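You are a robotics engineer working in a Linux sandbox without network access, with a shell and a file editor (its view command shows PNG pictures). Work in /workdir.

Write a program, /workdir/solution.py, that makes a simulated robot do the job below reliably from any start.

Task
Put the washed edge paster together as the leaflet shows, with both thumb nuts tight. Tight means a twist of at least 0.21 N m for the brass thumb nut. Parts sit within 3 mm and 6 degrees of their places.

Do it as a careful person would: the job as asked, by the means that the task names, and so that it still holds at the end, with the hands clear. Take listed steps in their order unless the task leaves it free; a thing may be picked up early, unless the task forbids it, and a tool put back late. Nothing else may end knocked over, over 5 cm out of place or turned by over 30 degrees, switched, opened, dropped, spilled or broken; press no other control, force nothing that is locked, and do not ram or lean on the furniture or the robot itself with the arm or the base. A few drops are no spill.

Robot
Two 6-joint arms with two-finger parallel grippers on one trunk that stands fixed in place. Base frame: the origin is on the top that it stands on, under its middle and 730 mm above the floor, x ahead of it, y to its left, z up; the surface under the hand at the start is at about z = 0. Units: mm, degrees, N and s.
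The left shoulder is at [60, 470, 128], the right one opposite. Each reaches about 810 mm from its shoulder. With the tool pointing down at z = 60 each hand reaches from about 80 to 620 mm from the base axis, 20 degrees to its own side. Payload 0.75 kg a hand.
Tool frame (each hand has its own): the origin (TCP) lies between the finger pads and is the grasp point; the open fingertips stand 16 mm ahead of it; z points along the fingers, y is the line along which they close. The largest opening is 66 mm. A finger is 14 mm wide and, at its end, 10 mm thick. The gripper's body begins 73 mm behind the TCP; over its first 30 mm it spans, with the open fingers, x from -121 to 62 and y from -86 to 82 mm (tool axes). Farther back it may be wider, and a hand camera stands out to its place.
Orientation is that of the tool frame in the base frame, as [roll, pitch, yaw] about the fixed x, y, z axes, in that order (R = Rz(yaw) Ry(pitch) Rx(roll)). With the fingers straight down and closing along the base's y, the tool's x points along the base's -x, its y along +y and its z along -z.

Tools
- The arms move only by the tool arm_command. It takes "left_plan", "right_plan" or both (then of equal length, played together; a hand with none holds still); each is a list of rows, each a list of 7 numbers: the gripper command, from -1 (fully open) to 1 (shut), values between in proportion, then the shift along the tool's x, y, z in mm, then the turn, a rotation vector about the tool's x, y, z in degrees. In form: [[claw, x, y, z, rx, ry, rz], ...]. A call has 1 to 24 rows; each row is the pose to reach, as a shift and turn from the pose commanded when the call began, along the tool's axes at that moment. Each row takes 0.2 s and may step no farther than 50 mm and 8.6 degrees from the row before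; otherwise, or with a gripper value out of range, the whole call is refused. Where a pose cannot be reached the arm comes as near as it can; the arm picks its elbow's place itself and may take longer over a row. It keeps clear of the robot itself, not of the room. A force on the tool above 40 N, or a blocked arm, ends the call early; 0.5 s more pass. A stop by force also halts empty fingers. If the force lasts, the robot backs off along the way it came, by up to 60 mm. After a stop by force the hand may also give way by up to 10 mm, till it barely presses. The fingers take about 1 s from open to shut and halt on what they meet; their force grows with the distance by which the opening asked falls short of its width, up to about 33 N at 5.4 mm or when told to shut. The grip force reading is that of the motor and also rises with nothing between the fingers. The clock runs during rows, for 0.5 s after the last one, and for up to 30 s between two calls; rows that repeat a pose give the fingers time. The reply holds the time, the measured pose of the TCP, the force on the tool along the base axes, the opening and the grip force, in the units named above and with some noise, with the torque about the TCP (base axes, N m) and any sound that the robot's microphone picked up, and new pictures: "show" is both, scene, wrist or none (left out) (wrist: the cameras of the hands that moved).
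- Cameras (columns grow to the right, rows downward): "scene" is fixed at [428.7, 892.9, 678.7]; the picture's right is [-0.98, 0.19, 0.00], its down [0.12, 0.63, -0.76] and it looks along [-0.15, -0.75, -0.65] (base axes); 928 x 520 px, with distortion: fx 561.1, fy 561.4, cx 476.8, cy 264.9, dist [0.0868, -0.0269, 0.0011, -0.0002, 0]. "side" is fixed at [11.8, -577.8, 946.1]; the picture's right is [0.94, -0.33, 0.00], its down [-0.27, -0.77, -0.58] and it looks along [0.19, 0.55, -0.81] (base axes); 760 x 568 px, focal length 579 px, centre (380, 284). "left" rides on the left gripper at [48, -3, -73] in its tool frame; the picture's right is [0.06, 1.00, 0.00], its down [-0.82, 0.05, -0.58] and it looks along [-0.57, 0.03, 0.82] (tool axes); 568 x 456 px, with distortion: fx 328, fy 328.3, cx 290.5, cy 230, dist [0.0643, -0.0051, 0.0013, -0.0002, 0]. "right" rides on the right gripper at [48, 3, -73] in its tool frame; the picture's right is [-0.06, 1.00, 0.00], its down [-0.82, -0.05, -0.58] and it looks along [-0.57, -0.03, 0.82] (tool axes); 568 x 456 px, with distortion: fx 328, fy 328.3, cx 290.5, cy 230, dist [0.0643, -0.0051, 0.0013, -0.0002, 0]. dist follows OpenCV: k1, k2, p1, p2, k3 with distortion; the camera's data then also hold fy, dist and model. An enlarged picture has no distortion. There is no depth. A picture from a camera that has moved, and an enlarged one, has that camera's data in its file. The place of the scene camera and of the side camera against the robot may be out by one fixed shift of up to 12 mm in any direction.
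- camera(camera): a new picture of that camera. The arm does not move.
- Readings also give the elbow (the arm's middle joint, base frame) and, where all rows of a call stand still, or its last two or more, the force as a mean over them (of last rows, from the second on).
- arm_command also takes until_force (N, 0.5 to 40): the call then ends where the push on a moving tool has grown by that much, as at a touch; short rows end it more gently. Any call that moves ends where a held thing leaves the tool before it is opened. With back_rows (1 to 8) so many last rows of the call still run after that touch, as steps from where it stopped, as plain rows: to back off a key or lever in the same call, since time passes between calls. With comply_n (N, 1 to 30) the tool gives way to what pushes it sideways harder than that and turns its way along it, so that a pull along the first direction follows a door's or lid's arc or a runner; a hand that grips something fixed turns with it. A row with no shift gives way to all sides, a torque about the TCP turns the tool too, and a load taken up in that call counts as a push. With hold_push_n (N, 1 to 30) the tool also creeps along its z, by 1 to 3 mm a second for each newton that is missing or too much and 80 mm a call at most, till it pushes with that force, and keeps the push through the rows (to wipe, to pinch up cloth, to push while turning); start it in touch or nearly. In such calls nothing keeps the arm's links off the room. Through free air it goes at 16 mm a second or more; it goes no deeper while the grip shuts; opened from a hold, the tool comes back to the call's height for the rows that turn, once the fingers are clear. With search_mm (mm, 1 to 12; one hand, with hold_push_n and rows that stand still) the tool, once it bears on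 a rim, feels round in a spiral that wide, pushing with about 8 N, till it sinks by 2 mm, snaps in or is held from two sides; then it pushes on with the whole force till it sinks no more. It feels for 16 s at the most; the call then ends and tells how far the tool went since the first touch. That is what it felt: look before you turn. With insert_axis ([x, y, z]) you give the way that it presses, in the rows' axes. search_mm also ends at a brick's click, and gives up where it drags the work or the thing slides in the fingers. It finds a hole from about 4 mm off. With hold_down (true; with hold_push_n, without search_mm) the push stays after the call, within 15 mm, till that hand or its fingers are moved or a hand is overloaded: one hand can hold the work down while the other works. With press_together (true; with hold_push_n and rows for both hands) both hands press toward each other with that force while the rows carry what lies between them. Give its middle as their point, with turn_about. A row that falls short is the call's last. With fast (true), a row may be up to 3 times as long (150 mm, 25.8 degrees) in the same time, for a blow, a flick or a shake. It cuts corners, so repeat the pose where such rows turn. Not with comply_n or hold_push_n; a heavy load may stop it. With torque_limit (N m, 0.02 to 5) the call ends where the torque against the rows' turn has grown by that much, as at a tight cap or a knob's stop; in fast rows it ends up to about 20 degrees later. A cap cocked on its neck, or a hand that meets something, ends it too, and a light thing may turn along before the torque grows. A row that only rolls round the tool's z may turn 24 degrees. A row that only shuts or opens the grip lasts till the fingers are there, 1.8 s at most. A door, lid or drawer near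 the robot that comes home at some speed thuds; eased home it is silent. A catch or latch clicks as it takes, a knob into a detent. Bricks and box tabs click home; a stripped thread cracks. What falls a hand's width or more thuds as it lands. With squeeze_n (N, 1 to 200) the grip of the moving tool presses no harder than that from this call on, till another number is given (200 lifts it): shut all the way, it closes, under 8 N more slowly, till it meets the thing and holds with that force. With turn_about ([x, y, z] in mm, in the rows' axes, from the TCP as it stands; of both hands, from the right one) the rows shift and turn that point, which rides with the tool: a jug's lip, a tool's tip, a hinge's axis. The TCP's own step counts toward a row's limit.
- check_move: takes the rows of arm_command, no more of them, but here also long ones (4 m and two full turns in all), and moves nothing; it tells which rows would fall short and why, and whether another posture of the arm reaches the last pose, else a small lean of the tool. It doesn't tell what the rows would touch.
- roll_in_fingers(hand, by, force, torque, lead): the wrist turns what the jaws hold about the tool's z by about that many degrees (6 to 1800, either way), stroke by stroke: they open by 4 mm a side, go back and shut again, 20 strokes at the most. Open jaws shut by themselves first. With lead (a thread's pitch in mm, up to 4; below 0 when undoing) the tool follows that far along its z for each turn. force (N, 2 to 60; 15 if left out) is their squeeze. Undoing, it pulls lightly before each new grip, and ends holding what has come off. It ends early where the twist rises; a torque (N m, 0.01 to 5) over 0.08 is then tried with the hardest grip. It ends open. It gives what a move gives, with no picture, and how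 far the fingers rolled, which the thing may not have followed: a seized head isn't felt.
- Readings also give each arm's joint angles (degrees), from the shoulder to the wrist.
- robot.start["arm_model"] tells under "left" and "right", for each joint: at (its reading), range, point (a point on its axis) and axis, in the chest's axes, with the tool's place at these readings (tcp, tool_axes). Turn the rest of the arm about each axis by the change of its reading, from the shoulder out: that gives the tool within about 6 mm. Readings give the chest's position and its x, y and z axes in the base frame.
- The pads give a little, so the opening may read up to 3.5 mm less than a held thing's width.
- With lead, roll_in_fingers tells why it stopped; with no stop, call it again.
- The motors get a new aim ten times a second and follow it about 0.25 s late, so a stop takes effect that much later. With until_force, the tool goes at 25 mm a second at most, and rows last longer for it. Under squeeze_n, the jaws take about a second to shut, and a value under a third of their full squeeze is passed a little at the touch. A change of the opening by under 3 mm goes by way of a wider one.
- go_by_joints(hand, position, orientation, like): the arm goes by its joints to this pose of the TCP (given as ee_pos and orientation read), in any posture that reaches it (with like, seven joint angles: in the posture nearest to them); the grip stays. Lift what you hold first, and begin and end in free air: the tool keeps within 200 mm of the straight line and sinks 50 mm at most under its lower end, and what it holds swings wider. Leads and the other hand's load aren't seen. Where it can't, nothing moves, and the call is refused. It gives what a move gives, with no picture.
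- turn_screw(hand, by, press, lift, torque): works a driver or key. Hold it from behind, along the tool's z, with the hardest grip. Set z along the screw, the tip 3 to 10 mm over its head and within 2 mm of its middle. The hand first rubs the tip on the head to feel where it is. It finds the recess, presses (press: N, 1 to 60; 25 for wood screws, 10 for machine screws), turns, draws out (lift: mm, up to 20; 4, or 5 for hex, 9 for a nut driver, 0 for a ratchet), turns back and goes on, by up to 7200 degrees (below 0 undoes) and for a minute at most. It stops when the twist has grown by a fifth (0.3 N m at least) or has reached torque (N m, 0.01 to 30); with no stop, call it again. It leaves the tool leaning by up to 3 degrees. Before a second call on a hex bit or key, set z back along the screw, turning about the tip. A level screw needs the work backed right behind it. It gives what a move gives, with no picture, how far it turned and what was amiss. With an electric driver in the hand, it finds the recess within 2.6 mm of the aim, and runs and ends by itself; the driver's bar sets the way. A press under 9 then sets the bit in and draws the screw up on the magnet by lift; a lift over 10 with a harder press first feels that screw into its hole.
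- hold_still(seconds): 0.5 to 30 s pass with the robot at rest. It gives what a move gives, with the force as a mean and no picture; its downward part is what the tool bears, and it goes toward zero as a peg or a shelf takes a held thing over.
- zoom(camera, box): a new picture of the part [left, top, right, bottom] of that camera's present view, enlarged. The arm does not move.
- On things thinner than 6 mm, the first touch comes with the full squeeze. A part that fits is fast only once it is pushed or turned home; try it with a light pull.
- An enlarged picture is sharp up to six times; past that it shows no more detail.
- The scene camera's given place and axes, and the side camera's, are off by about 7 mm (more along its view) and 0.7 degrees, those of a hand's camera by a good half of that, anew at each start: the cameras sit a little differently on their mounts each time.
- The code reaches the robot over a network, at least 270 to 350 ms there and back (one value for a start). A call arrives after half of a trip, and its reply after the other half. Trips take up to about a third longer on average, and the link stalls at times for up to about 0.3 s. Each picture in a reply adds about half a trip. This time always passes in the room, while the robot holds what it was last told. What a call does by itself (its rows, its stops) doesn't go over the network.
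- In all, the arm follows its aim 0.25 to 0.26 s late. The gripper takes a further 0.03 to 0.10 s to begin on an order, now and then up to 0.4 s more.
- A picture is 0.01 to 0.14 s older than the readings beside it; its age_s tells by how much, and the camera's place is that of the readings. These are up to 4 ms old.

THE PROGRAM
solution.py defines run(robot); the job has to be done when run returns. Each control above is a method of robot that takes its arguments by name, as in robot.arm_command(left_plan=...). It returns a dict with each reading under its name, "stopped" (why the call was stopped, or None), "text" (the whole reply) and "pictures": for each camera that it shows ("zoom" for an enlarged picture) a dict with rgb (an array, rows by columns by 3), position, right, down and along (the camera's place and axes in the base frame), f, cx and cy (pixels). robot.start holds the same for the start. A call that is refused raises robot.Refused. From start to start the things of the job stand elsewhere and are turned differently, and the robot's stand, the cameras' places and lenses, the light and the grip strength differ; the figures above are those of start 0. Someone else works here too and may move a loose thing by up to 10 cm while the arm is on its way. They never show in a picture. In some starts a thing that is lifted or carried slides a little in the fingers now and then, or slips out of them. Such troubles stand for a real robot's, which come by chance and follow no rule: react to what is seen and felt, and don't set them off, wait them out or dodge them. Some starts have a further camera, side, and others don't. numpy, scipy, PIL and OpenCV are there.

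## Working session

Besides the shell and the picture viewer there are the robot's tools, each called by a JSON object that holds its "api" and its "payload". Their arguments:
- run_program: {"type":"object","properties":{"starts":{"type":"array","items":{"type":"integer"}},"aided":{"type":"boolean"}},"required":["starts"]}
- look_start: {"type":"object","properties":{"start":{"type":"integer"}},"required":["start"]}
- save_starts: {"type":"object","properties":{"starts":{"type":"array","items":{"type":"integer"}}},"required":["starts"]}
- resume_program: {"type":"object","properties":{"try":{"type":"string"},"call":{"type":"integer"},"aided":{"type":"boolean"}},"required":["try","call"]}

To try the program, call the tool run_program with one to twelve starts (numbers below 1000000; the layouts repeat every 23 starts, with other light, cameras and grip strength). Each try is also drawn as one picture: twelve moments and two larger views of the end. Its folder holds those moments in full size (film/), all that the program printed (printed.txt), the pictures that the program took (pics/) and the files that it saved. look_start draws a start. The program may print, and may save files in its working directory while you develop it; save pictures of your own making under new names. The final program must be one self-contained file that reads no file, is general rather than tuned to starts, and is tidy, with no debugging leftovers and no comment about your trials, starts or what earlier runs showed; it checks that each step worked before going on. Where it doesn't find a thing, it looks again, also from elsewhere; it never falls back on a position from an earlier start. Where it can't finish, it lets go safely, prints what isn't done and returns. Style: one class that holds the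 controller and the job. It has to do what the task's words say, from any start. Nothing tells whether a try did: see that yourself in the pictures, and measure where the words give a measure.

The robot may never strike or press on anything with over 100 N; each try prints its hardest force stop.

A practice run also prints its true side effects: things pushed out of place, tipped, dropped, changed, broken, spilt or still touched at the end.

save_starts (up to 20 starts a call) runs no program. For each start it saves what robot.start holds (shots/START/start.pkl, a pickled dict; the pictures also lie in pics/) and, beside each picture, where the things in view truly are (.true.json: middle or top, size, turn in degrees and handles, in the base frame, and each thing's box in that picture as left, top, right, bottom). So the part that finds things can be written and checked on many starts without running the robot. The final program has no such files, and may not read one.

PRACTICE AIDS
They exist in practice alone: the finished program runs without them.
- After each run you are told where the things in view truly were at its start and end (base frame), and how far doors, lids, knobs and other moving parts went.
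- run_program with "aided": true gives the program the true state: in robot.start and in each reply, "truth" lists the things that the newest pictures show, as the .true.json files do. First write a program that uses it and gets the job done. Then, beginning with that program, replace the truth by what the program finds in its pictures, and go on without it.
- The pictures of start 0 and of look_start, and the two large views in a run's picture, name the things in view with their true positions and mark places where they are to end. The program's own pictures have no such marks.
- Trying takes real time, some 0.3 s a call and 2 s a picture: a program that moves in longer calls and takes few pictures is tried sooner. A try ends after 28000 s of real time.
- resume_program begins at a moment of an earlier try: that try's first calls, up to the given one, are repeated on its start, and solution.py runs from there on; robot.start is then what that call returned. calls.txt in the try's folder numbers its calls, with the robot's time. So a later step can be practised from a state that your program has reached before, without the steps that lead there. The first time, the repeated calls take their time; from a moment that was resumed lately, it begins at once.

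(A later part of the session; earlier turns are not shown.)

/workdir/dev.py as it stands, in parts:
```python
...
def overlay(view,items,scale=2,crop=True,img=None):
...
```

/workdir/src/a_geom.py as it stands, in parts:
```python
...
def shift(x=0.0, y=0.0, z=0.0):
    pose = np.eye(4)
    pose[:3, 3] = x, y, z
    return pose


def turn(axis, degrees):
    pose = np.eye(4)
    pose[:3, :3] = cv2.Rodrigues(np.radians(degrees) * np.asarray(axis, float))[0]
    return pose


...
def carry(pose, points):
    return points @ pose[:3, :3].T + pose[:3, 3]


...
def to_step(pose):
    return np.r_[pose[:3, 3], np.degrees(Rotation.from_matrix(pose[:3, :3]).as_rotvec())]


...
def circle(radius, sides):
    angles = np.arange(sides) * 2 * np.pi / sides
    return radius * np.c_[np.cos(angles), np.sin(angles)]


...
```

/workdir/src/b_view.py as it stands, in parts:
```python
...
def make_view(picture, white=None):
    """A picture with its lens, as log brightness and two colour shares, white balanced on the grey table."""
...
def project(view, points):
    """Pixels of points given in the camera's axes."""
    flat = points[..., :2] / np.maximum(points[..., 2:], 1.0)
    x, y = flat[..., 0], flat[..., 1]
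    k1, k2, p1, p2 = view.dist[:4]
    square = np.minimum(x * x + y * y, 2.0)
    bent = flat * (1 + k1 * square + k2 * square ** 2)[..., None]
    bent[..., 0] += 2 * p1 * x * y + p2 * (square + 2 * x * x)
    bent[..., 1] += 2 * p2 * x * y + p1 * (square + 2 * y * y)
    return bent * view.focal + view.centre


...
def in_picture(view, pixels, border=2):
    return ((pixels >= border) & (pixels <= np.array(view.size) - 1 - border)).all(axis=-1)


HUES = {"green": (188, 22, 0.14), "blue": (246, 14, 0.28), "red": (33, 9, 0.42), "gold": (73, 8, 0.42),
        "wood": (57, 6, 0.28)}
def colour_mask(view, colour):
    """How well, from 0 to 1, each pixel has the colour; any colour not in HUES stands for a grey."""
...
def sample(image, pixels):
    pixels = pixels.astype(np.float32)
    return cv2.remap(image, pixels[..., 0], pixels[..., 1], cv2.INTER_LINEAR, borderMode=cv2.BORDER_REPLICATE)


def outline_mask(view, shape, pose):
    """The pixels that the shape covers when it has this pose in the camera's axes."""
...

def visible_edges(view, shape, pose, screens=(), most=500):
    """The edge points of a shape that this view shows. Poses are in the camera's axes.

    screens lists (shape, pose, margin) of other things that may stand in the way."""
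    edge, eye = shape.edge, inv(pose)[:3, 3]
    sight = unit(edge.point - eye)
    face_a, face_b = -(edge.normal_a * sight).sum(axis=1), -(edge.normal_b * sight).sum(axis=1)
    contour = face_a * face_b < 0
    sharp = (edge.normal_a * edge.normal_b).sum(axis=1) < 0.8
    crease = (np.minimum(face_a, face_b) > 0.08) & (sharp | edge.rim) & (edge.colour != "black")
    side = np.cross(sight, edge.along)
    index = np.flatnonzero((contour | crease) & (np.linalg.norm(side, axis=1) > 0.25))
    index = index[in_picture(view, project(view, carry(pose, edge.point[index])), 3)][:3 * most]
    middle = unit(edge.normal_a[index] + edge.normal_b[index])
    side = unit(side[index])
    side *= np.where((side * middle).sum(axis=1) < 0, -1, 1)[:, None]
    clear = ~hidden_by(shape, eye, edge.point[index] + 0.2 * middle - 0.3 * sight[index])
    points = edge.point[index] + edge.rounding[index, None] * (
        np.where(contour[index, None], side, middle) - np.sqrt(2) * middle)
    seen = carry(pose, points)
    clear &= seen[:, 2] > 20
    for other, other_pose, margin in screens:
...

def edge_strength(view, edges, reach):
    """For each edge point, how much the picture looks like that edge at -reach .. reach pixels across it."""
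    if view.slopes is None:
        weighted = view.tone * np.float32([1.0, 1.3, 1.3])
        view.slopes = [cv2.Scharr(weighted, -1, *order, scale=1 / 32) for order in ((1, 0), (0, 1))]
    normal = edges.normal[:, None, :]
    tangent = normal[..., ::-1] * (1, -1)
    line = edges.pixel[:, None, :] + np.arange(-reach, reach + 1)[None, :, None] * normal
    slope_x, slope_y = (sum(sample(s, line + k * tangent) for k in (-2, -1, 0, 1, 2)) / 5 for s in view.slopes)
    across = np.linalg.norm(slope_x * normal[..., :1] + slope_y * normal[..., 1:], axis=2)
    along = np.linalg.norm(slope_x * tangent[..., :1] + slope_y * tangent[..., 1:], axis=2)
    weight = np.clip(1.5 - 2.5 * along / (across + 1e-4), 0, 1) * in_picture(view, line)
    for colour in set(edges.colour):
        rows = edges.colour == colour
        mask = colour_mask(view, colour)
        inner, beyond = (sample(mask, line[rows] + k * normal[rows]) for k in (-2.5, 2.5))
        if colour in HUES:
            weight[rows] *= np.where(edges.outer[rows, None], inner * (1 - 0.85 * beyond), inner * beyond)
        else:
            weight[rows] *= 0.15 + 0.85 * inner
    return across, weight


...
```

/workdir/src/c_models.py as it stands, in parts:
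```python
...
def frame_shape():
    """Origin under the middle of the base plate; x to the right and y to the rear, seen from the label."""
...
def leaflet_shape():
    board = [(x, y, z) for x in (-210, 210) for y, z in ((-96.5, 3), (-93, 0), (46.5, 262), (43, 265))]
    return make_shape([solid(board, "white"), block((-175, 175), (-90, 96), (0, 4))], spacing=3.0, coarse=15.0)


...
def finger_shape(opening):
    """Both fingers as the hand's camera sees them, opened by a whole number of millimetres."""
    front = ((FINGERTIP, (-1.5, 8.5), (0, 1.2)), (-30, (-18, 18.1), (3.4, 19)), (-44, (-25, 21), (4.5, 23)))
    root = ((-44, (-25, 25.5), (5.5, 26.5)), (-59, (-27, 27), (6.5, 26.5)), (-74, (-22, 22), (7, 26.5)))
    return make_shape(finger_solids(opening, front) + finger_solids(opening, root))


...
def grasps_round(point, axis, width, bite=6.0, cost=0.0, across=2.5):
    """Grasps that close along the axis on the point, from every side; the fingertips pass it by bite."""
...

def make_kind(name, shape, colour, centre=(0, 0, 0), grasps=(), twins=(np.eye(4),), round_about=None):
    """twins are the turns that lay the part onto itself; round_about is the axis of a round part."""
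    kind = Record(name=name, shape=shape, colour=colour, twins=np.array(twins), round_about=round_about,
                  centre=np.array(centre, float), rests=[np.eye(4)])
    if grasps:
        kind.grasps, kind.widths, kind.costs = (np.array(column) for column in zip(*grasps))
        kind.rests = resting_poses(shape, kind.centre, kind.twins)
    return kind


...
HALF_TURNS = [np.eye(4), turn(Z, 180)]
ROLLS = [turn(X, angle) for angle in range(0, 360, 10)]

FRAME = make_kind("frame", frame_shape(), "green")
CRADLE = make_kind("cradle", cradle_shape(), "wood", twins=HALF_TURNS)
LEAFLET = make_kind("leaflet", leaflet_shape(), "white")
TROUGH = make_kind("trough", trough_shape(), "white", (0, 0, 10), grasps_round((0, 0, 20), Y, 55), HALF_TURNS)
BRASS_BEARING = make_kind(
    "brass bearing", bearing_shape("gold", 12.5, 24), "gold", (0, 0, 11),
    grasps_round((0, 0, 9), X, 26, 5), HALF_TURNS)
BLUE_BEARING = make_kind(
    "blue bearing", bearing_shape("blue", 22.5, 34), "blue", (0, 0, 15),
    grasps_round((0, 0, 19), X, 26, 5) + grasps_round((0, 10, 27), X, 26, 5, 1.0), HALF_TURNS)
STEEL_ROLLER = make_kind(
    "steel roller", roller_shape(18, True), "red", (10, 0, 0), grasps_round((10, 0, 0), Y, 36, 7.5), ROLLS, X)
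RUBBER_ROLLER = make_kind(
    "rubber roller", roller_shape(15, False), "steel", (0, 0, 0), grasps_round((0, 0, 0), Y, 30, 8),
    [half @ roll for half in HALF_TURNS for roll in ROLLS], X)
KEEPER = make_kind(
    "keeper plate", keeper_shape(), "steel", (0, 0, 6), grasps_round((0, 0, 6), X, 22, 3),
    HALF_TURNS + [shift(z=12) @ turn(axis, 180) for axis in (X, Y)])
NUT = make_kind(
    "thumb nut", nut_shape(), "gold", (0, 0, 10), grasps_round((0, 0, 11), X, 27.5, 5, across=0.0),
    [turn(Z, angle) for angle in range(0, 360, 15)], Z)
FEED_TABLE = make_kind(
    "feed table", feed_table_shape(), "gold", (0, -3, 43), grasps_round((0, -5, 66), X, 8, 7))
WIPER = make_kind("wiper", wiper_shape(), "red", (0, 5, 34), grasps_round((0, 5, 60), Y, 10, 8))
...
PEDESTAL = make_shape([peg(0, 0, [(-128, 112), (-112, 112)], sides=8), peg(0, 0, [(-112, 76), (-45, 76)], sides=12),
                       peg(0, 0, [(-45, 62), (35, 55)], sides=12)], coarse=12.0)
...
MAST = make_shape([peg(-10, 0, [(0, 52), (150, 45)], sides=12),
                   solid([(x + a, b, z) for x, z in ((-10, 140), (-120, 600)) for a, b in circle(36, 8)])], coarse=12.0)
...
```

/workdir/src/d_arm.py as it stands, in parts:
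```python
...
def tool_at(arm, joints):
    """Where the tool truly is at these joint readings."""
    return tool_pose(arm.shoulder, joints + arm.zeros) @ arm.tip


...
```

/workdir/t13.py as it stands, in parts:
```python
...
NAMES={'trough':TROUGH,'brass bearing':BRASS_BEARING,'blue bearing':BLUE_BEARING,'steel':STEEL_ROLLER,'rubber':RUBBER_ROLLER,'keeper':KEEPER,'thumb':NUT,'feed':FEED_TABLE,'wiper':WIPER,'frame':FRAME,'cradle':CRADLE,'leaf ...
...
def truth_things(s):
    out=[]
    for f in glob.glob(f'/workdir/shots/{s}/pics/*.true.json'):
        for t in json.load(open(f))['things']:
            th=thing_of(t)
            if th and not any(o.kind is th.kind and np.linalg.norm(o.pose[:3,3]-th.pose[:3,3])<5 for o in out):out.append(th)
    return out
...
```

View /workdir/v/a.jpg

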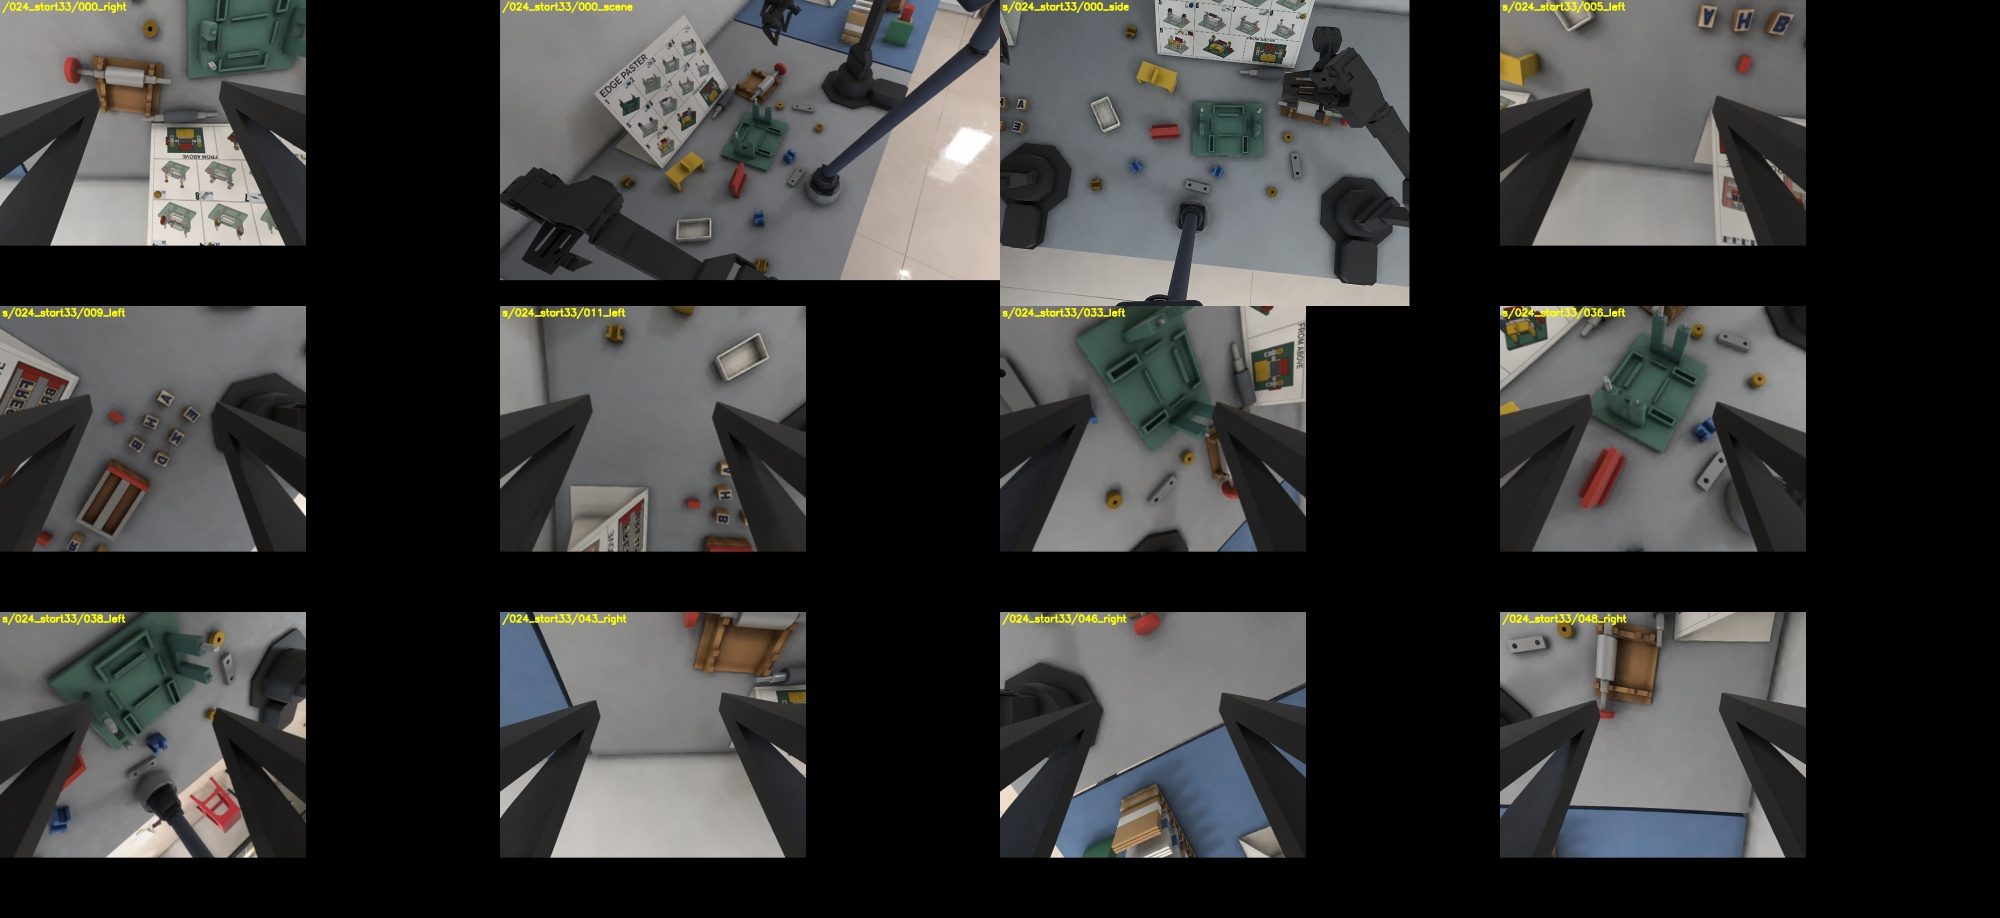

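```bash
cd /workdir; cat > src/f_find.py <<'E'


# ---------------------------------------------------------------- finding things

def edge_field(view, blur):
    """The direction of the edges near each pixel, as a doubled angle."""
    slope_x, slope_y = slopes_of(view)
    field = cv2.merge([(slope_x ** 2 - slope_y ** 2).sum(axis=2), 2 * (slope_x * slope_y).sum(axis=2)])
    field /= (slope_x ** 2 + slope_y ** 2).sum(axis=2, keepdims=True) + 0.025 ** 2
    return cv2.GaussianBlur(field, (0, 0), blur) * max(1.0, blur / 1.5)


def covered_pixels(shot, screens):
    mask = np.zeros(shot.view.size[::-1], np.uint8)
    for shape, pose, *_ in screens:
        local = inv(shot.camera) @ pose
        if carry(local, shape.corners)[:, 2].min() > -20:
            mask |= outline_mask(shot.view, shape, local)
    return cv2.dilate(mask, np.ones((7, 7), np.uint8)) > 0


def seed_groups(shot, kind, height, spacing, covered):
    """Groups of places, at that height over the table, where the picture shows something of the kind's colour."""
    view = shot.view
    mask = colour_mask(view, kind.colour) > 0.5
    if kind.colour not in HUES:
        mask &= np.linalg.norm(edge_field(view, 1.0), axis=2) > 0.55
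    size = 2 * int(0.5 * np.sort(kind.shape.high - kind.shape.low)[1] * view.focal[0] / shot.camera[2, 3]) + 1
    mask = cv2.morphologyEx((mask & ~covered).astype(np.uint8), cv2.MORPH_CLOSE, np.ones((size, size), np.uint8))
    mask = cv2.morphologyEx(mask, cv2.MORPH_OPEN, np.ones((size // 3 | 1,) * 2, np.uint8))
    labels = cv2.connectedComponents(mask)[1]
    places = np.stack(np.meshgrid(np.arange(-40, 680, spacing), np.arange(-700, 700, spacing), height), -1).reshape(-1, 3)
    places = places[np.linalg.norm(places[:, :2] - shot.camera[:2, 3], axis=1) < 1.2 * shot.camera[2, 3] + 50]
    seen = carry(inv(shot.camera), places)
    pixels = project(view, seen).round().astype(int)
    inside = in_picture(view, pixels) & (seen[:, 2] > 50)
    places, label = places[inside], labels[pixels[inside, 1], pixels[inside, 0]]
    return [places[label == value] for value in np.unique(label[label > 0])]


def propose(shot, kind, rests, screens):
    """Rough poses, with their scores, in which a thing of this kind may lie in the picture."""
    view, back, shape = shot.view, inv(shot.camera), kind.shape
    tolerance = max(2.0, shape.radius / 25)
    blur = max(1.5, tolerance * view.focal[0] / shot.camera[2, 3])
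    free = ~covered_pixels(shot, [shot.fingers])
    field = edge_field(view, blur) * free[..., None]
    tint = cv2.GaussianBlur(colour_mask(view, kind.colour), (0, 0), blur / 2)
    covered, proposals = ~free | covered_pixels(shot, screens), []
    for rest in rests:
        mark = carry(rest, kind.mark)
        upright = (np.abs(rest[2, :3] @ kind.twins[:, :3, :3] - rest[2, :3]).max(axis=1) < 0.01).sum()
        yaws = np.arange(0, 360 / upright, np.degrees(1.8 * tolerance / shape.radius))
        for places in seed_groups(shot, kind, mark[2], 1.5 * tolerance, covered):
            middle, options = places.mean(axis=0), []
            for yaw in yaws:
                pose = shift(*middle) @ turn(Z, yaw) @ shift(*-mark) @ rest
                edges = visible_edges(view, shape, back @ pose, most=70, whole=True)
                pixels = project(view, carry(back, carry(pose, edges.point) + (places - middle)[:, None]))
                shown = in_picture(view, pixels) * sample(free.astype(np.float32), pixels)
                x, y = edges.normal.T
                score = np.minimum((sample(field, pixels) * np.c_[x * x - y * y, 2 * x * y]).sum(axis=2), 1.0)
                own = edges.colour == kind.colour
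                inner, beyond = (sample(tint, pixels + k * blur * edges.normal) for k in (-1.3, 1.3))
                score *= np.where(own, 0.3 + 0.7 * inner, 1.0)
                if kind.colour in HUES:
                    score = np.where(own & edges.outer, (score + inner) / 2 - beyond, score)
                score = (score * shown).mean(axis=1)
                best = np.argmax(score)
                options.append(Record(kind=kind, score=score[best], shot=shot, pose=shift(*places[best] - middle) @ pose))
            proposals.append(max(options, key=lambda option: option.score))
    return proposals
E
python3 - <<'E'
import re
s=open('/workdir/src/b_view.py').read()
s=s.replace('''def visible_edges(view, shape, pose, screens=(), most=500):
    """The edge points of a shape that this view shows. Poses are in the camera's axes.
''','''def visible_edges(view, shape, pose, screens=(), most=500, whole=False):
    """The edge points of a shape that this view shows (whole: also beyond its border). Poses are in its axes.
''')
s=s.replace('''    index = index[in_picture(view, project(view, carry(pose, edge.point[index])), 3)][:3 * most]
''','''    if not whole:
        index = index[in_picture(view, project(view, carry(pose, edge.point[index])), 3)]
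    index = index[:3 * most]
''')
s=s.replace('''def edge_strength(view, edges, reach):
    """For each edge point, how much the picture looks like that edge at -reach .. reach pixels across it."""
    if view.slopes is None:
        weighted = view.tone * np.float32([1.0, 1.3, 1.3])
        view.slopes = [cv2.Scharr(weighted, -1, *order, scale=1 / 32) for order in ((1, 0), (0, 1))]
''','''def slopes_of(view):
    if view.slopes is None:
        weighted = view.tone * np.float32([1.0, 1.3, 1.3])
        view.slopes = [cv2.Scharr(weighted, -1, *order, scale=1 / 32) for order in ((1, 0), (0, 1))]
    return view.slopes


def edge_strength(view, edges, reach):
    """For each edge point, how much the picture looks like that edge at -reach .. reach pixels across it."""
''').replace("/ 5 for s in view.slopes)","/ 5 for s in slopes_of(view))")
open('/workdir/src/b_view.py','w').write(s)
s=open('/workdir/src/c_models.py').read()
s=s.replace('''twins=(np.eye(4),), round_about=None):
    """twins are the turns that lay the part onto itself; round_about is the axis of a round part."""
''','''twins=(np.eye(4),), round_about=None, mark=None):
    """twins are the turns that lay the part onto itself; round_about is the axis of a round part; mark is a
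    point amid its colour."""
''').replace("centre=np.array(centre, float), rests=[np.eye(4)])","centre=np.array(centre, float), mark=np.array(mark or centre, float), rests=[np.eye(4)])")
s=s.replace('frame_shape(), "green")','frame_shape(), "green", (0, 0, 14))').replace('"wood", twins=HALF_TURNS)','"wood", (0, 0, 9), twins=HALF_TURNS)').replace('leaflet_shape(), "white")','leaflet_shape(), "white", (0, -27, 134))')
s=s.replace('grasps_round((10, 0, 0), Y, 36, 7.5), ROLLS, X)','grasps_round((10, 0, 0), Y, 36, 7.5), ROLLS, X,\n    (107, 0, 0))')
open('/workdir/src/c_models.py','w').write(s)
E
cat > sv.py <<'E'
exec(open('/workdir/t13.py').read().split("if __name__")[0])
def load_survey(f):
    lay,raw,arms=pickle.load(open(f,'rb'));arms={a['hand']:Record(**a) for a in arms};shots=[]
    for hand,j,readings,p in raw:
        p=dict(p);p['rgb']=cv2.imdecode(p['rgb'],1);arm=arms[hand];tool=tool_at(arm,j)
        shots.append(Record(view=make_view(p),arm=arm,joints=j,tool=tool,camera=tool@arm.mount,fingers=(finger_shape(66),tool,1.0)))
    return lay,shots,list(arms.values())
def pose_err(kind,a,b):
    best=None
    for t in kind.twins:
        s=to_step(inv(a@t)@b);d=np.linalg.norm(carry(a@t,kind.centre)-carry(b,kind.centre));r=np.linalg.norm(s[3:])
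        if best is None or r<best[1]:best=(d,r)
    return best
E
cat > t19.py <<'E'
exec(open('/workdir/sv.py').read())
lay,shots,arms=load_survey(f'runs/024_start{sys.argv[1]}/survey.pkl');tr=truth_things(lay)
for k in NAMES.values(): print(k.name,len(k.rests),[round(carry(r,k.centre)[2],1) for r in k.rests])
scr=[(MAST,np.eye(4))]+[(PEDESTAL,a.shoulder) for a in arms]
sh=shots[1:7]+shots[14:20]
for kind in [FRAME,LEAFLET,CRADLE,FEED_TABLE,WIPER,STEEL_ROLLER,BLUE_BEARING,BRASS_BEARING,NUT,TROUGH,RUBBER_ROLLER,KEEPER]:
    t0=time.time();P=[p for s in sh for p in propose(s,kind,kind.rests[:1],scr)];P.sort(key=lambda p:-p.score)
    mine=[t for t in tr if t.kind is kind]
    print(f'{kind.name} {time.time()-t0:.1f}s n={len(P)}:',' '.join('%.2f(%d,%d)'%(p.score,*min([pose_err(kind,t.pose,p.pose) for t in mine] or [(0,0)])) for p in P[:10]))
    if kind not in(FRAME,CRADLE):scr+=[(t.kind.shape,t.pose) for t in mine]
E
python3 t19.py 23
```

```text
trough 4 [np.float64(10.0), np.float64(46.0), np.float64(27.5), np.float64(16.0)]
brass bearing 4 [np.float64(11.0), np.float64(13.0), np.float64(16.0), np.float64(13.0)]
blue bearing 4 [np.float64(15.0), np.float64(13.0), np.float64(16.0), np.float64(19.0)]
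steel roller 3 [np.float64(20.6), np.float64(104.0), np.float64(104.0)]
rubber roller 2 [np.float64(14.9), np.float64(94.0)]
keeper plate 3 [np.float64(6.0), np.float64(11.0), np.float64(36.0)]
thumb nut 4 [np.float64(10.0), np.float64(13.0), np.float64(13.6), np.float64(7.0)]
feed table 9 [np.float64(43.0), np.float64(27.5), np.float64(24.0), np.float64(53.0), np.float64(53.0), np.float64(31.9), np.float64(33.6), np.float64(33.6), np.float64(35.0)]
wiper 7 [np.float64(34.0), np.float64(19.7), np.float64(40.0), np.float64(40.0), np.float64(10.3), np.float64(22.4), np.float64(41.0)]
frame 1 [np.float64(14.0)]
cradle 1 [np.float64(9.0)]
leaflet 1 [np.float64(134.0)]
frame 11.1s n=8: 0.62(4,1) 0.51(4,1) 0.51(4,2) 0.49(4,1) 0.34(4,2) 0.32(11,179) 0.23(84,72) 0.12(139,71)
leaflet 13.7s n=13: 0.61(147,170) 0.56(100,1) 0.50(32,176) 0.48(141,172) 0.40(447,179) 0.38(451,147) 0.37(538,89) 0.34(722,1) 0.31(575,84) 0.27(404,14)
cradle 2.8s n=7: 0.52(0,1) 0.36(21,88) 0.34(0,1) 0.32(479,9) 0.25(27,13) 0.22(18,2) 0.16(951,5)
feed table 6.0s n=13: 0.67(2,0) 0.67(2,0) 0.65(2,0) 0.43(2,0) 0.29(972,16) 0.17(59,120) 0.14(702,99) 0.13(38,87) 0.11(287,45) 0.11(573,115)
wiper 2.4s n=4: 0.82(2,1) 0.76(4,1) 0.68(1,1) 0.14(186,48)
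steel roller 0.5s n=0: 
blue bearing 8.0s n=11: 0.53(1,2) 0.53(2,3) 0.51(2,4) 0.50(2,3) 0.48(2,4) 0.16(11,80) 0.10(713,4) 0.09(216,12) 0.08(403,81) 0.03(768,38)
brass bearing 2.2s n=15: 0.55(1,3) 0.55(1,0) 0.28(635,78) 0.28(429,52) 0.28(422,0) 0.27(429,69) 0.26(412,42) 0.26(416,25) 0.22(620,59) 0.17(16,0)
thumb nut 1.0s n=12: 0.83(2,4) 0.81(1,2) 0.80(2,1) 0.79(1,5) 0.75(1,2) 0.73(1,2) 0.72(1,5) 0.20(814,5) 0.17(252,4) 0.13(828,2)
trough 44.3s n=45: 0.90(4,0) 0.86(3,0) 0.60(295,74) 0.56(286,82) 0.56(286,78) 0.55(287,74) 0.48(514,8) 0.44(593,4) 0.43(1125,82) 0.41(579,8)
rubber roller 22.0s n=89: 0.56(0,5) 0.53(0,5) 0.47(0,5) 0.47(0,5) 0.41(277,5) 0.39(0,7) 0.38(4,5) 0.37(856,8) 0.36(237,14) 0.34(249,15)
keeper plate 23.2s n=141: 0.62(3,1) 0.54(0,3) 0.53(3,1) 0.51(2,3) 0.50(2,2) 0.47(187,15) 0.46(202,15) 0.45(2,2) 0.43(494,3) 0.40(156,67)
```

```bash
cd /workdir; cat > t20.py <<'E'
exec(open('/workdir/sv.py').read())
ims=[]
for st in (23,26,31,37):
  lay,shots,arms=load_survey(f'runs/024_start{st}/survey.pkl');tr=truth_things(lay)
  L=[t for t in tr if t.kind is LEAFLET]
  for s in [shots[i] for i in (2,3,4,16,17)]:
    ims.append(overlay(s.view,[(t.kind.shape,inv(s.camera)@t.pose,[]) for t in L],0.7,False))
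cv2.imwrite('v/a.jpg',np.vstack([np.hstack(ims[i:i+5]) for i in range(0,20,5)]))
E
python3 t20.py
```

```text
(no output)
```

View /workdir/v/a.jpg

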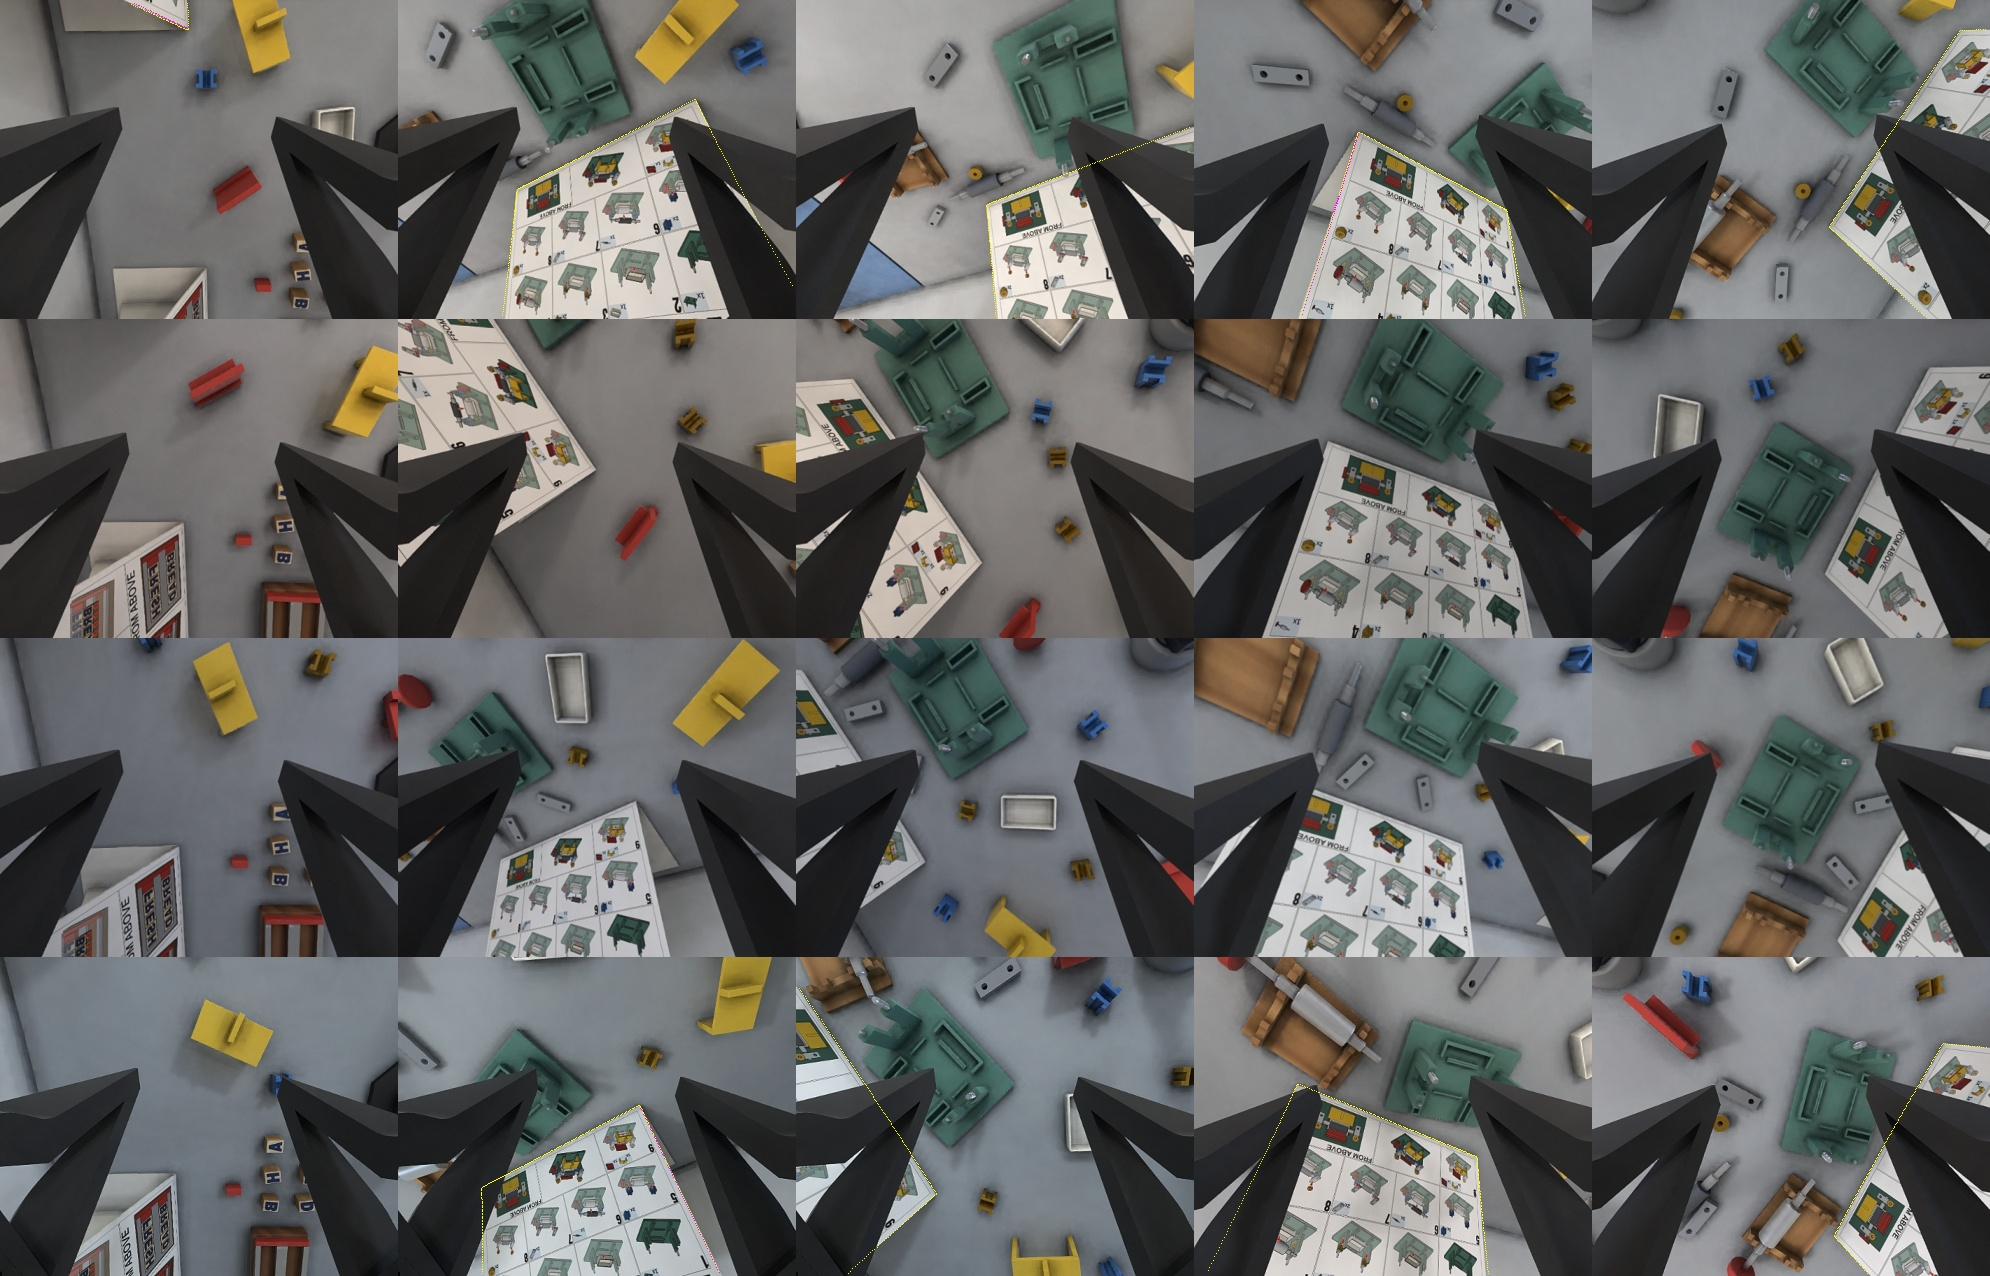

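```bash
cd /workdir; cat > src/f_find.py <<'E'


# ---------------------------------------------------------------- finding things

def edge_field(view, blur):
    """The direction of the edges near each pixel, as a doubled angle."""
    slope_x, slope_y = slopes_of(view)
    field = cv2.merge([(slope_x ** 2 - slope_y ** 2).sum(axis=2), 2 * (slope_x * slope_y).sum(axis=2)])
    field /= (slope_x ** 2 + slope_y ** 2).sum(axis=2, keepdims=True) + 0.025 ** 2
    return cv2.GaussianBlur(field, (0, 0), blur) * max(1.0, blur / 1.5)


def covered_pixels(shot, screens):
    mask = np.zeros(shot.view.size[::-1], np.uint8)
    for shape, pose, *_ in screens:
        local = inv(shot.camera) @ pose
        if carry(local, shape.corners)[:, 2].max() > 60:
            mask |= outline_mask(shot.view, shape, local)
    return cv2.dilate(mask, np.ones((5, 5), np.uint8)) > 0


def make_clues(shot, kind, tolerance, screens):
    """What a picture tells about where a thing of this kind may be."""
    view = shot.view
    scale = view.focal[0] / shot.camera[2, 3]
    blur = max(1.5, tolerance * scale)
    free = ~covered_pixels(shot, [shot.fingers] + screens)
    tint = colour_mask(view, kind.colour)
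    blobs = (tint > 0.5) & free
    if kind.colour not in HUES:
        blobs &= (np.linalg.norm(edge_field(view, 1.0), axis=2) > 0.5) & (cv2.erode(tint, np.ones((5, 5))) > 0.3)
    gap = int(np.sort(kind.shape.high - kind.shape.low)[1] * scale) | 1
    blobs = cv2.morphologyEx(blobs.astype(np.uint8), cv2.MORPH_CLOSE, np.ones((gap, gap)))
    blobs = cv2.morphologyEx(blobs, cv2.MORPH_OPEN, np.ones((int(7 * scale) | 1,) * 2))
    return Record(view=view, back=inv(shot.camera), blur=blur, blobs=blobs, free=free,
                  field=np.dstack([edge_field(view, blur), free]).astype(np.float32),
                  tint=cv2.GaussianBlur(tint, (0, 0), blur / 2))


def seed_groups(clues, height, spacing):
    """Groups of places at this height where most pictures show a blob, each with the pictures that show it best."""
    grid = np.stack(np.meshgrid(np.arange(-40, 680, spacing), np.arange(-700, 700, spacing), [height]), -1)[:, :, 0]
    sights, votes = np.zeros((2, len(clues)) + grid.shape[:2], np.float32)
    for clue, sight, vote in zip(clues, sights, votes):
        seen = carry(clue.back, grid)
        pixels = project(clue.view, seen).round().astype(int)
        inside = in_picture(clue.view, pixels) & (np.linalg.norm(seen, axis=-1) < 650)
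        columns, rows = pixels[inside].T
        sight[inside] = clue.free[rows, columns] * (400 / np.linalg.norm(seen[inside], axis=1)) ** 2
        vote[inside] = sight[inside] * clue.blobs[rows, columns]
    count, labels = cv2.connectedComponents((votes.sum(axis=0) > 0.5 * sights.sum(axis=0) + 0.1).astype(np.uint8))
    for label in range(1, count):
        group = labels == label
        worth = votes[:, group].sum(axis=1)
        yield grid[group], [clues[k] for k in np.argsort(-worth)[:3] if worth[k] > 0]


def match_places(clue, kind, pose, offsets):
    """How well the picture shows the kind in this pose, shifted by each offset, and how much of it is in view."""
    edges = visible_edges(clue.view, kind.shape, clue.back @ pose, most=60, whole=True)
    if len(edges.index) < 10:
        return np.zeros((2, len(offsets)))
    seen = np.float32(carry(clue.back @ pose, edges.point)) + np.float32(offsets @ clue.back[:3, :3].T)[:, None]
    pixels = project(clue.view, seen)
    field = sample(clue.field, pixels)
    x, y = edges.normal.T
    own = edges.colour == kind.colour
    inner, beyond = (sample(clue.tint, pixels + k * clue.blur * edges.normal) for k in (-1.3, 1.3))
    score = np.minimum(field[..., 0] * (x * x - y * y) + field[..., 1] * 2 * x * y, 1.0) * (1 - 0.7 * own * (1 - inner))
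    if kind.colour in HUES:
        score = np.where(own & edges.outer, (score + inner) / 2 - beyond, score)
    shown = in_picture(clue.view, pixels) * field[..., 2]
    return np.array([(score * shown).mean(axis=1), shown.mean(axis=1)])


def propose(shots, kind, rests, screens):
    """Rough poses, the likeliest first, in which a thing of this kind may lie in the pictures."""
    tolerance = max(2.0, kind.shape.radius / 28)
    clues, proposals = [make_clues(shot, kind, tolerance, screens) for shot in shots], []
    for rest in rests:
        mark = carry(rest, kind.mark)
        alike = (np.abs(rest[2, :3] @ kind.twins[:, :3, :3] - rest[2, :3]).max(axis=1) < 0.01).sum()
        yaws = np.arange(*(kind.yaws or (0, 360 / alike)), np.degrees(2 * tolerance / kind.shape.radius))
        for places, best_clues in seed_groups(clues, mark[2], 1.6 * tolerance):
            middle, best = places.mean(axis=0), Record(score=0.2)
            for yaw in yaws:
                pose = shift(*middle) @ turn(Z, yaw) @ shift(*-mark) @ rest
                total, shown = sum(match_places(clue, kind, pose, places - middle) for clue in best_clues)
                score = total / (shown + 0.3)
                if score.max() > best.score:
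                    best = Record(score=score.max(), pose=shift(*places[np.argmax(score)] - middle) @ pose)
            if best.score > 0.2:
                proposals.append(best)
    return sorted(proposals, key=lambda proposal: -proposal.score)
E
python3 - <<'E'
s=open('/workdir/src/c_models.py').read()
s=s.replace("round_about=None, mark=None):","round_about=None, mark=None,\n              yaws=None):").replace("round_about=round_about,\n","round_about=round_about, yaws=yaws,\n").replace('"white", (0, -27, 134))','"white", (0, -27, 134), yaws=(-110, -70))')
open('/workdir/src/c_models.py','w').write(s)
s=open('/workdir/src/b_view.py').read()
s=s.replace('''    flat = points[..., :2] / np.maximum(points[..., 2:], 1.0)
    x, y = flat[..., 0], flat[..., 1]
    k1, k2, p1, p2 = view.dist[:4]
    square = np.minimum(x * x + y * y, 2.0)
    bent = flat * (1 + k1 * square + k2 * square ** 2)[..., None]
    bent[..., 0] += 2 * p1 * x * y + p2 * (square + 2 * x * x)
    bent[..., 1] += 2 * p2 * x * y + p1 * (square + 2 * y * y)
    return bent * view.focal + view.centre
''','''    depth = np.maximum(points[..., 2], 1.0)
    x, y = points[..., 0] / depth, points[..., 1] / depth
    k1, k2, p1, p2, fx, fy, cx, cy = np.r_[view.dist[:4], view.focal, view.centre].tolist()
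    square = np.minimum(x * x + y * y, 2.0)
    gain = 1 + square * (k1 + k2 * square) + 2 * p1 * y + 2 * p2 * x
    return np.stack([(x * gain + p2 * square) * fx + cx, (y * gain + p1 * square) * fy + cy], axis=-1)
''')
s=s.replace('''    return ((pixels >= border) & (pixels <= np.array(view.size) - 1 - border)).all(axis=-1)''','''    columns, rows = pixels[..., 0], pixels[..., 1]
    return (np.minimum(columns, rows) >= border) & (columns < view.size[0] - border) & (rows < view.size[1] - border)''')
open('/workdir/src/b_view.py','w').write(s)
E
cat >> sv.py <<'E'
import re
def truth_of_start(lay,extra={3:(600,0),4:(561,8)}):
    return truth_things(lay)
E
cat > t19.py <<'E'
exec(open('/workdir/sv.py').read())
lay,shots,arms=load_survey(f'runs/024_start{sys.argv[1]}/survey.pkl');tr=truth_things(lay)
scr=[(MAST,np.eye(4))]+[(PEDESTAL,a.shoulder) for a in arms]
sh=shots[1:7]+shots[14:20]
for kind in [FRAME,LEAFLET,CRADLE,FEED_TABLE,WIPER,STEEL_ROLLER,BLUE_BEARING,BRASS_BEARING,NUT,TROUGH,RUBBER_ROLLER,KEEPER]:
    t0=time.time();P=propose(sh,kind,kind.rests[:1],scr)
    mine=[t for t in tr if t.kind is kind]
    print(f'{kind.name} {time.time()-t0:.1f}s n={len(P)}:',' '.join('%.2f(%d,%d)'%(p.score,*min([pose_err(kind,t.pose,p.pose) for t in mine] or [(-1,0)])) for p in P[:6]))
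    if kind not in(CRADLE,):scr+=[(t.kind.shape,t.pose) for t in mine] or [(kind.shape,p.pose) for p in P[:1]]
E
python3 t19.py 23 > /tmp/a & python3 t19.py 33 > /tmp/b; wait; cat /tmp/a /tmp/b
```

```text
frame 4.6s n=1: 0.52(5,0)
leaflet 2.1s n=2: 0.46(231,15) 0.28(716,3)
cradle 2.6s n=2: 0.40(1,0) 0.26(480,9)
feed table 5.5s n=2: 0.56(4,2) 0.24(974,18)
wiper 2.0s n=1: 0.68(2,0)
steel roller 1.1s n=1: 0.43(13,6)
blue bearing 4.8s n=2: 0.42(0,2) 0.36(2,3)
brass bearing 1.9s n=2: 0.46(2,2) 0.40(3,4)
thumb nut 0.9s n=2: 0.67(1,3) 0.60(1,2)
trough 17.1s n=6: 0.68(5,2) 0.32(1125,82) 0.29(579,2) 0.28(975,84) 0.22(478,10) 0.21(237,10)
rubber roller 17.2s n=10: 0.46(1,5) 0.34(236,18) 0.32(859,12) 0.27(622,48) 0.27(196,7) 0.26(225,12)
keeper plate 6.8s n=13: 0.48(2,1) 0.45(208,64) 0.41(159,7) 0.34(7,1) 0.29(153,67) 0.29(429,82)
frame 4.7s n=1: 0.49(1,0)
leaflet 2.1s n=1: 0.44(-1,0)
cradle 4.0s n=2: 0.41(3,1) 0.22(991,2)
feed table 9.1s n=1: 0.67(1,2)
wiper 4.6s n=2: 0.59(1,2) 0.23(589,92)
steel roller 4.6s n=3: 0.35(14,6) 0.32(1061,12) 0.21(937,111)
blue bearing 3.7s n=2: 0.40(1,4) 0.37(1,3)
brass bearing 1.8s n=2: 0.37(3,6) 0.33(2,3)
thumb nut 0.9s n=2: 0.66(1,3) 0.65(1,6)
trough 22.9s n=9: 0.66(2,1) 0.41(789,31) 0.33(439,57) 0.32(352,49) 0.32(291,57) 0.30(709,41)
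rubber roller 16.2s n=9: 0.41(537,86) 0.36(812,86) 0.32(249,9) 0.29(765,69) 0.28(283,73) 0.27(399,9)
keeper plate 9.8s n=14: 0.48(2,0) 0.45(1,2) 0.40(258,5) 0.38(417,2) 0.37(744,7) 0.32(446,81)
```

```bash
cd /workdir; cat > t20.py <<'E'
exec(open('/workdir/sv.py').read())
rows=[]
for st in (23,33):
  lay,shots,arms=load_survey(f'runs/024_start{st}/survey.pkl');tr=truth_things(lay)
  scr=[(MAST,np.eye(4))]+[(PEDESTAL,a.shoulder) for a in arms];sh=shots[1:7]+shots[14:20]
  gx,gy=np.meshgrid(np.arange(720,-100,-1.5),np.arange(740,-740,-1.5),indexing='ij');G=np.dstack([gx,gy,0*gx+8]);acc=np.zeros(gx.shape+(3,));W=np.zeros(gx.shape)
  for s in sh:
    q=carry(inv(s.camera),G);px=project(s.view,q);w=in_picture(s.view,px)*sample((~covered_pixels(s,[s.fingers])).astype(np.float32),px)*(400/np.linalg.norm(q,axis=2))**16*(q[...,2]>0)
    acc+=sample(np.ascontiguousarray(s.view.rgb),px)*w[...,None];W+=w
  im=(acc/(W[...,None]+1e-12))[...,::-1].astype(np.uint8).copy();ims=[]
  for kind,sc in((LEAFLET,[FRAME]),(RUBBER_ROLLER,[FRAME,LEAFLET,FEED_TABLE,WIPER,STEEL_ROLLER,BLUE_BEARING,BRASS_BEARING,NUT,TROUGH])):
    tol=max(2,kind.shape.radius/28);cl=[make_clues(s,kind,tol,scr+[(t.kind.shape,t.pose) for t in tr if t.kind in sc]) for s in sh];j=im.copy()
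    for pl,b in seed_groups(cl,carry(kind.rests[0],kind.mark)[2],1.6*tol):
        c=np.random.randint(0,255,3).tolist()
        for p in pl: cv2.circle(j,(int((740-p[1])/1.5),int((720-p[0])/1.5)),1,c,-1)
    ims.append(j)
  rows.append(np.hstack(ims))
cv2.imwrite('v/a.jpg',np.vstack(rows))
E
python3 t20.py
```

```text
(no output)
```

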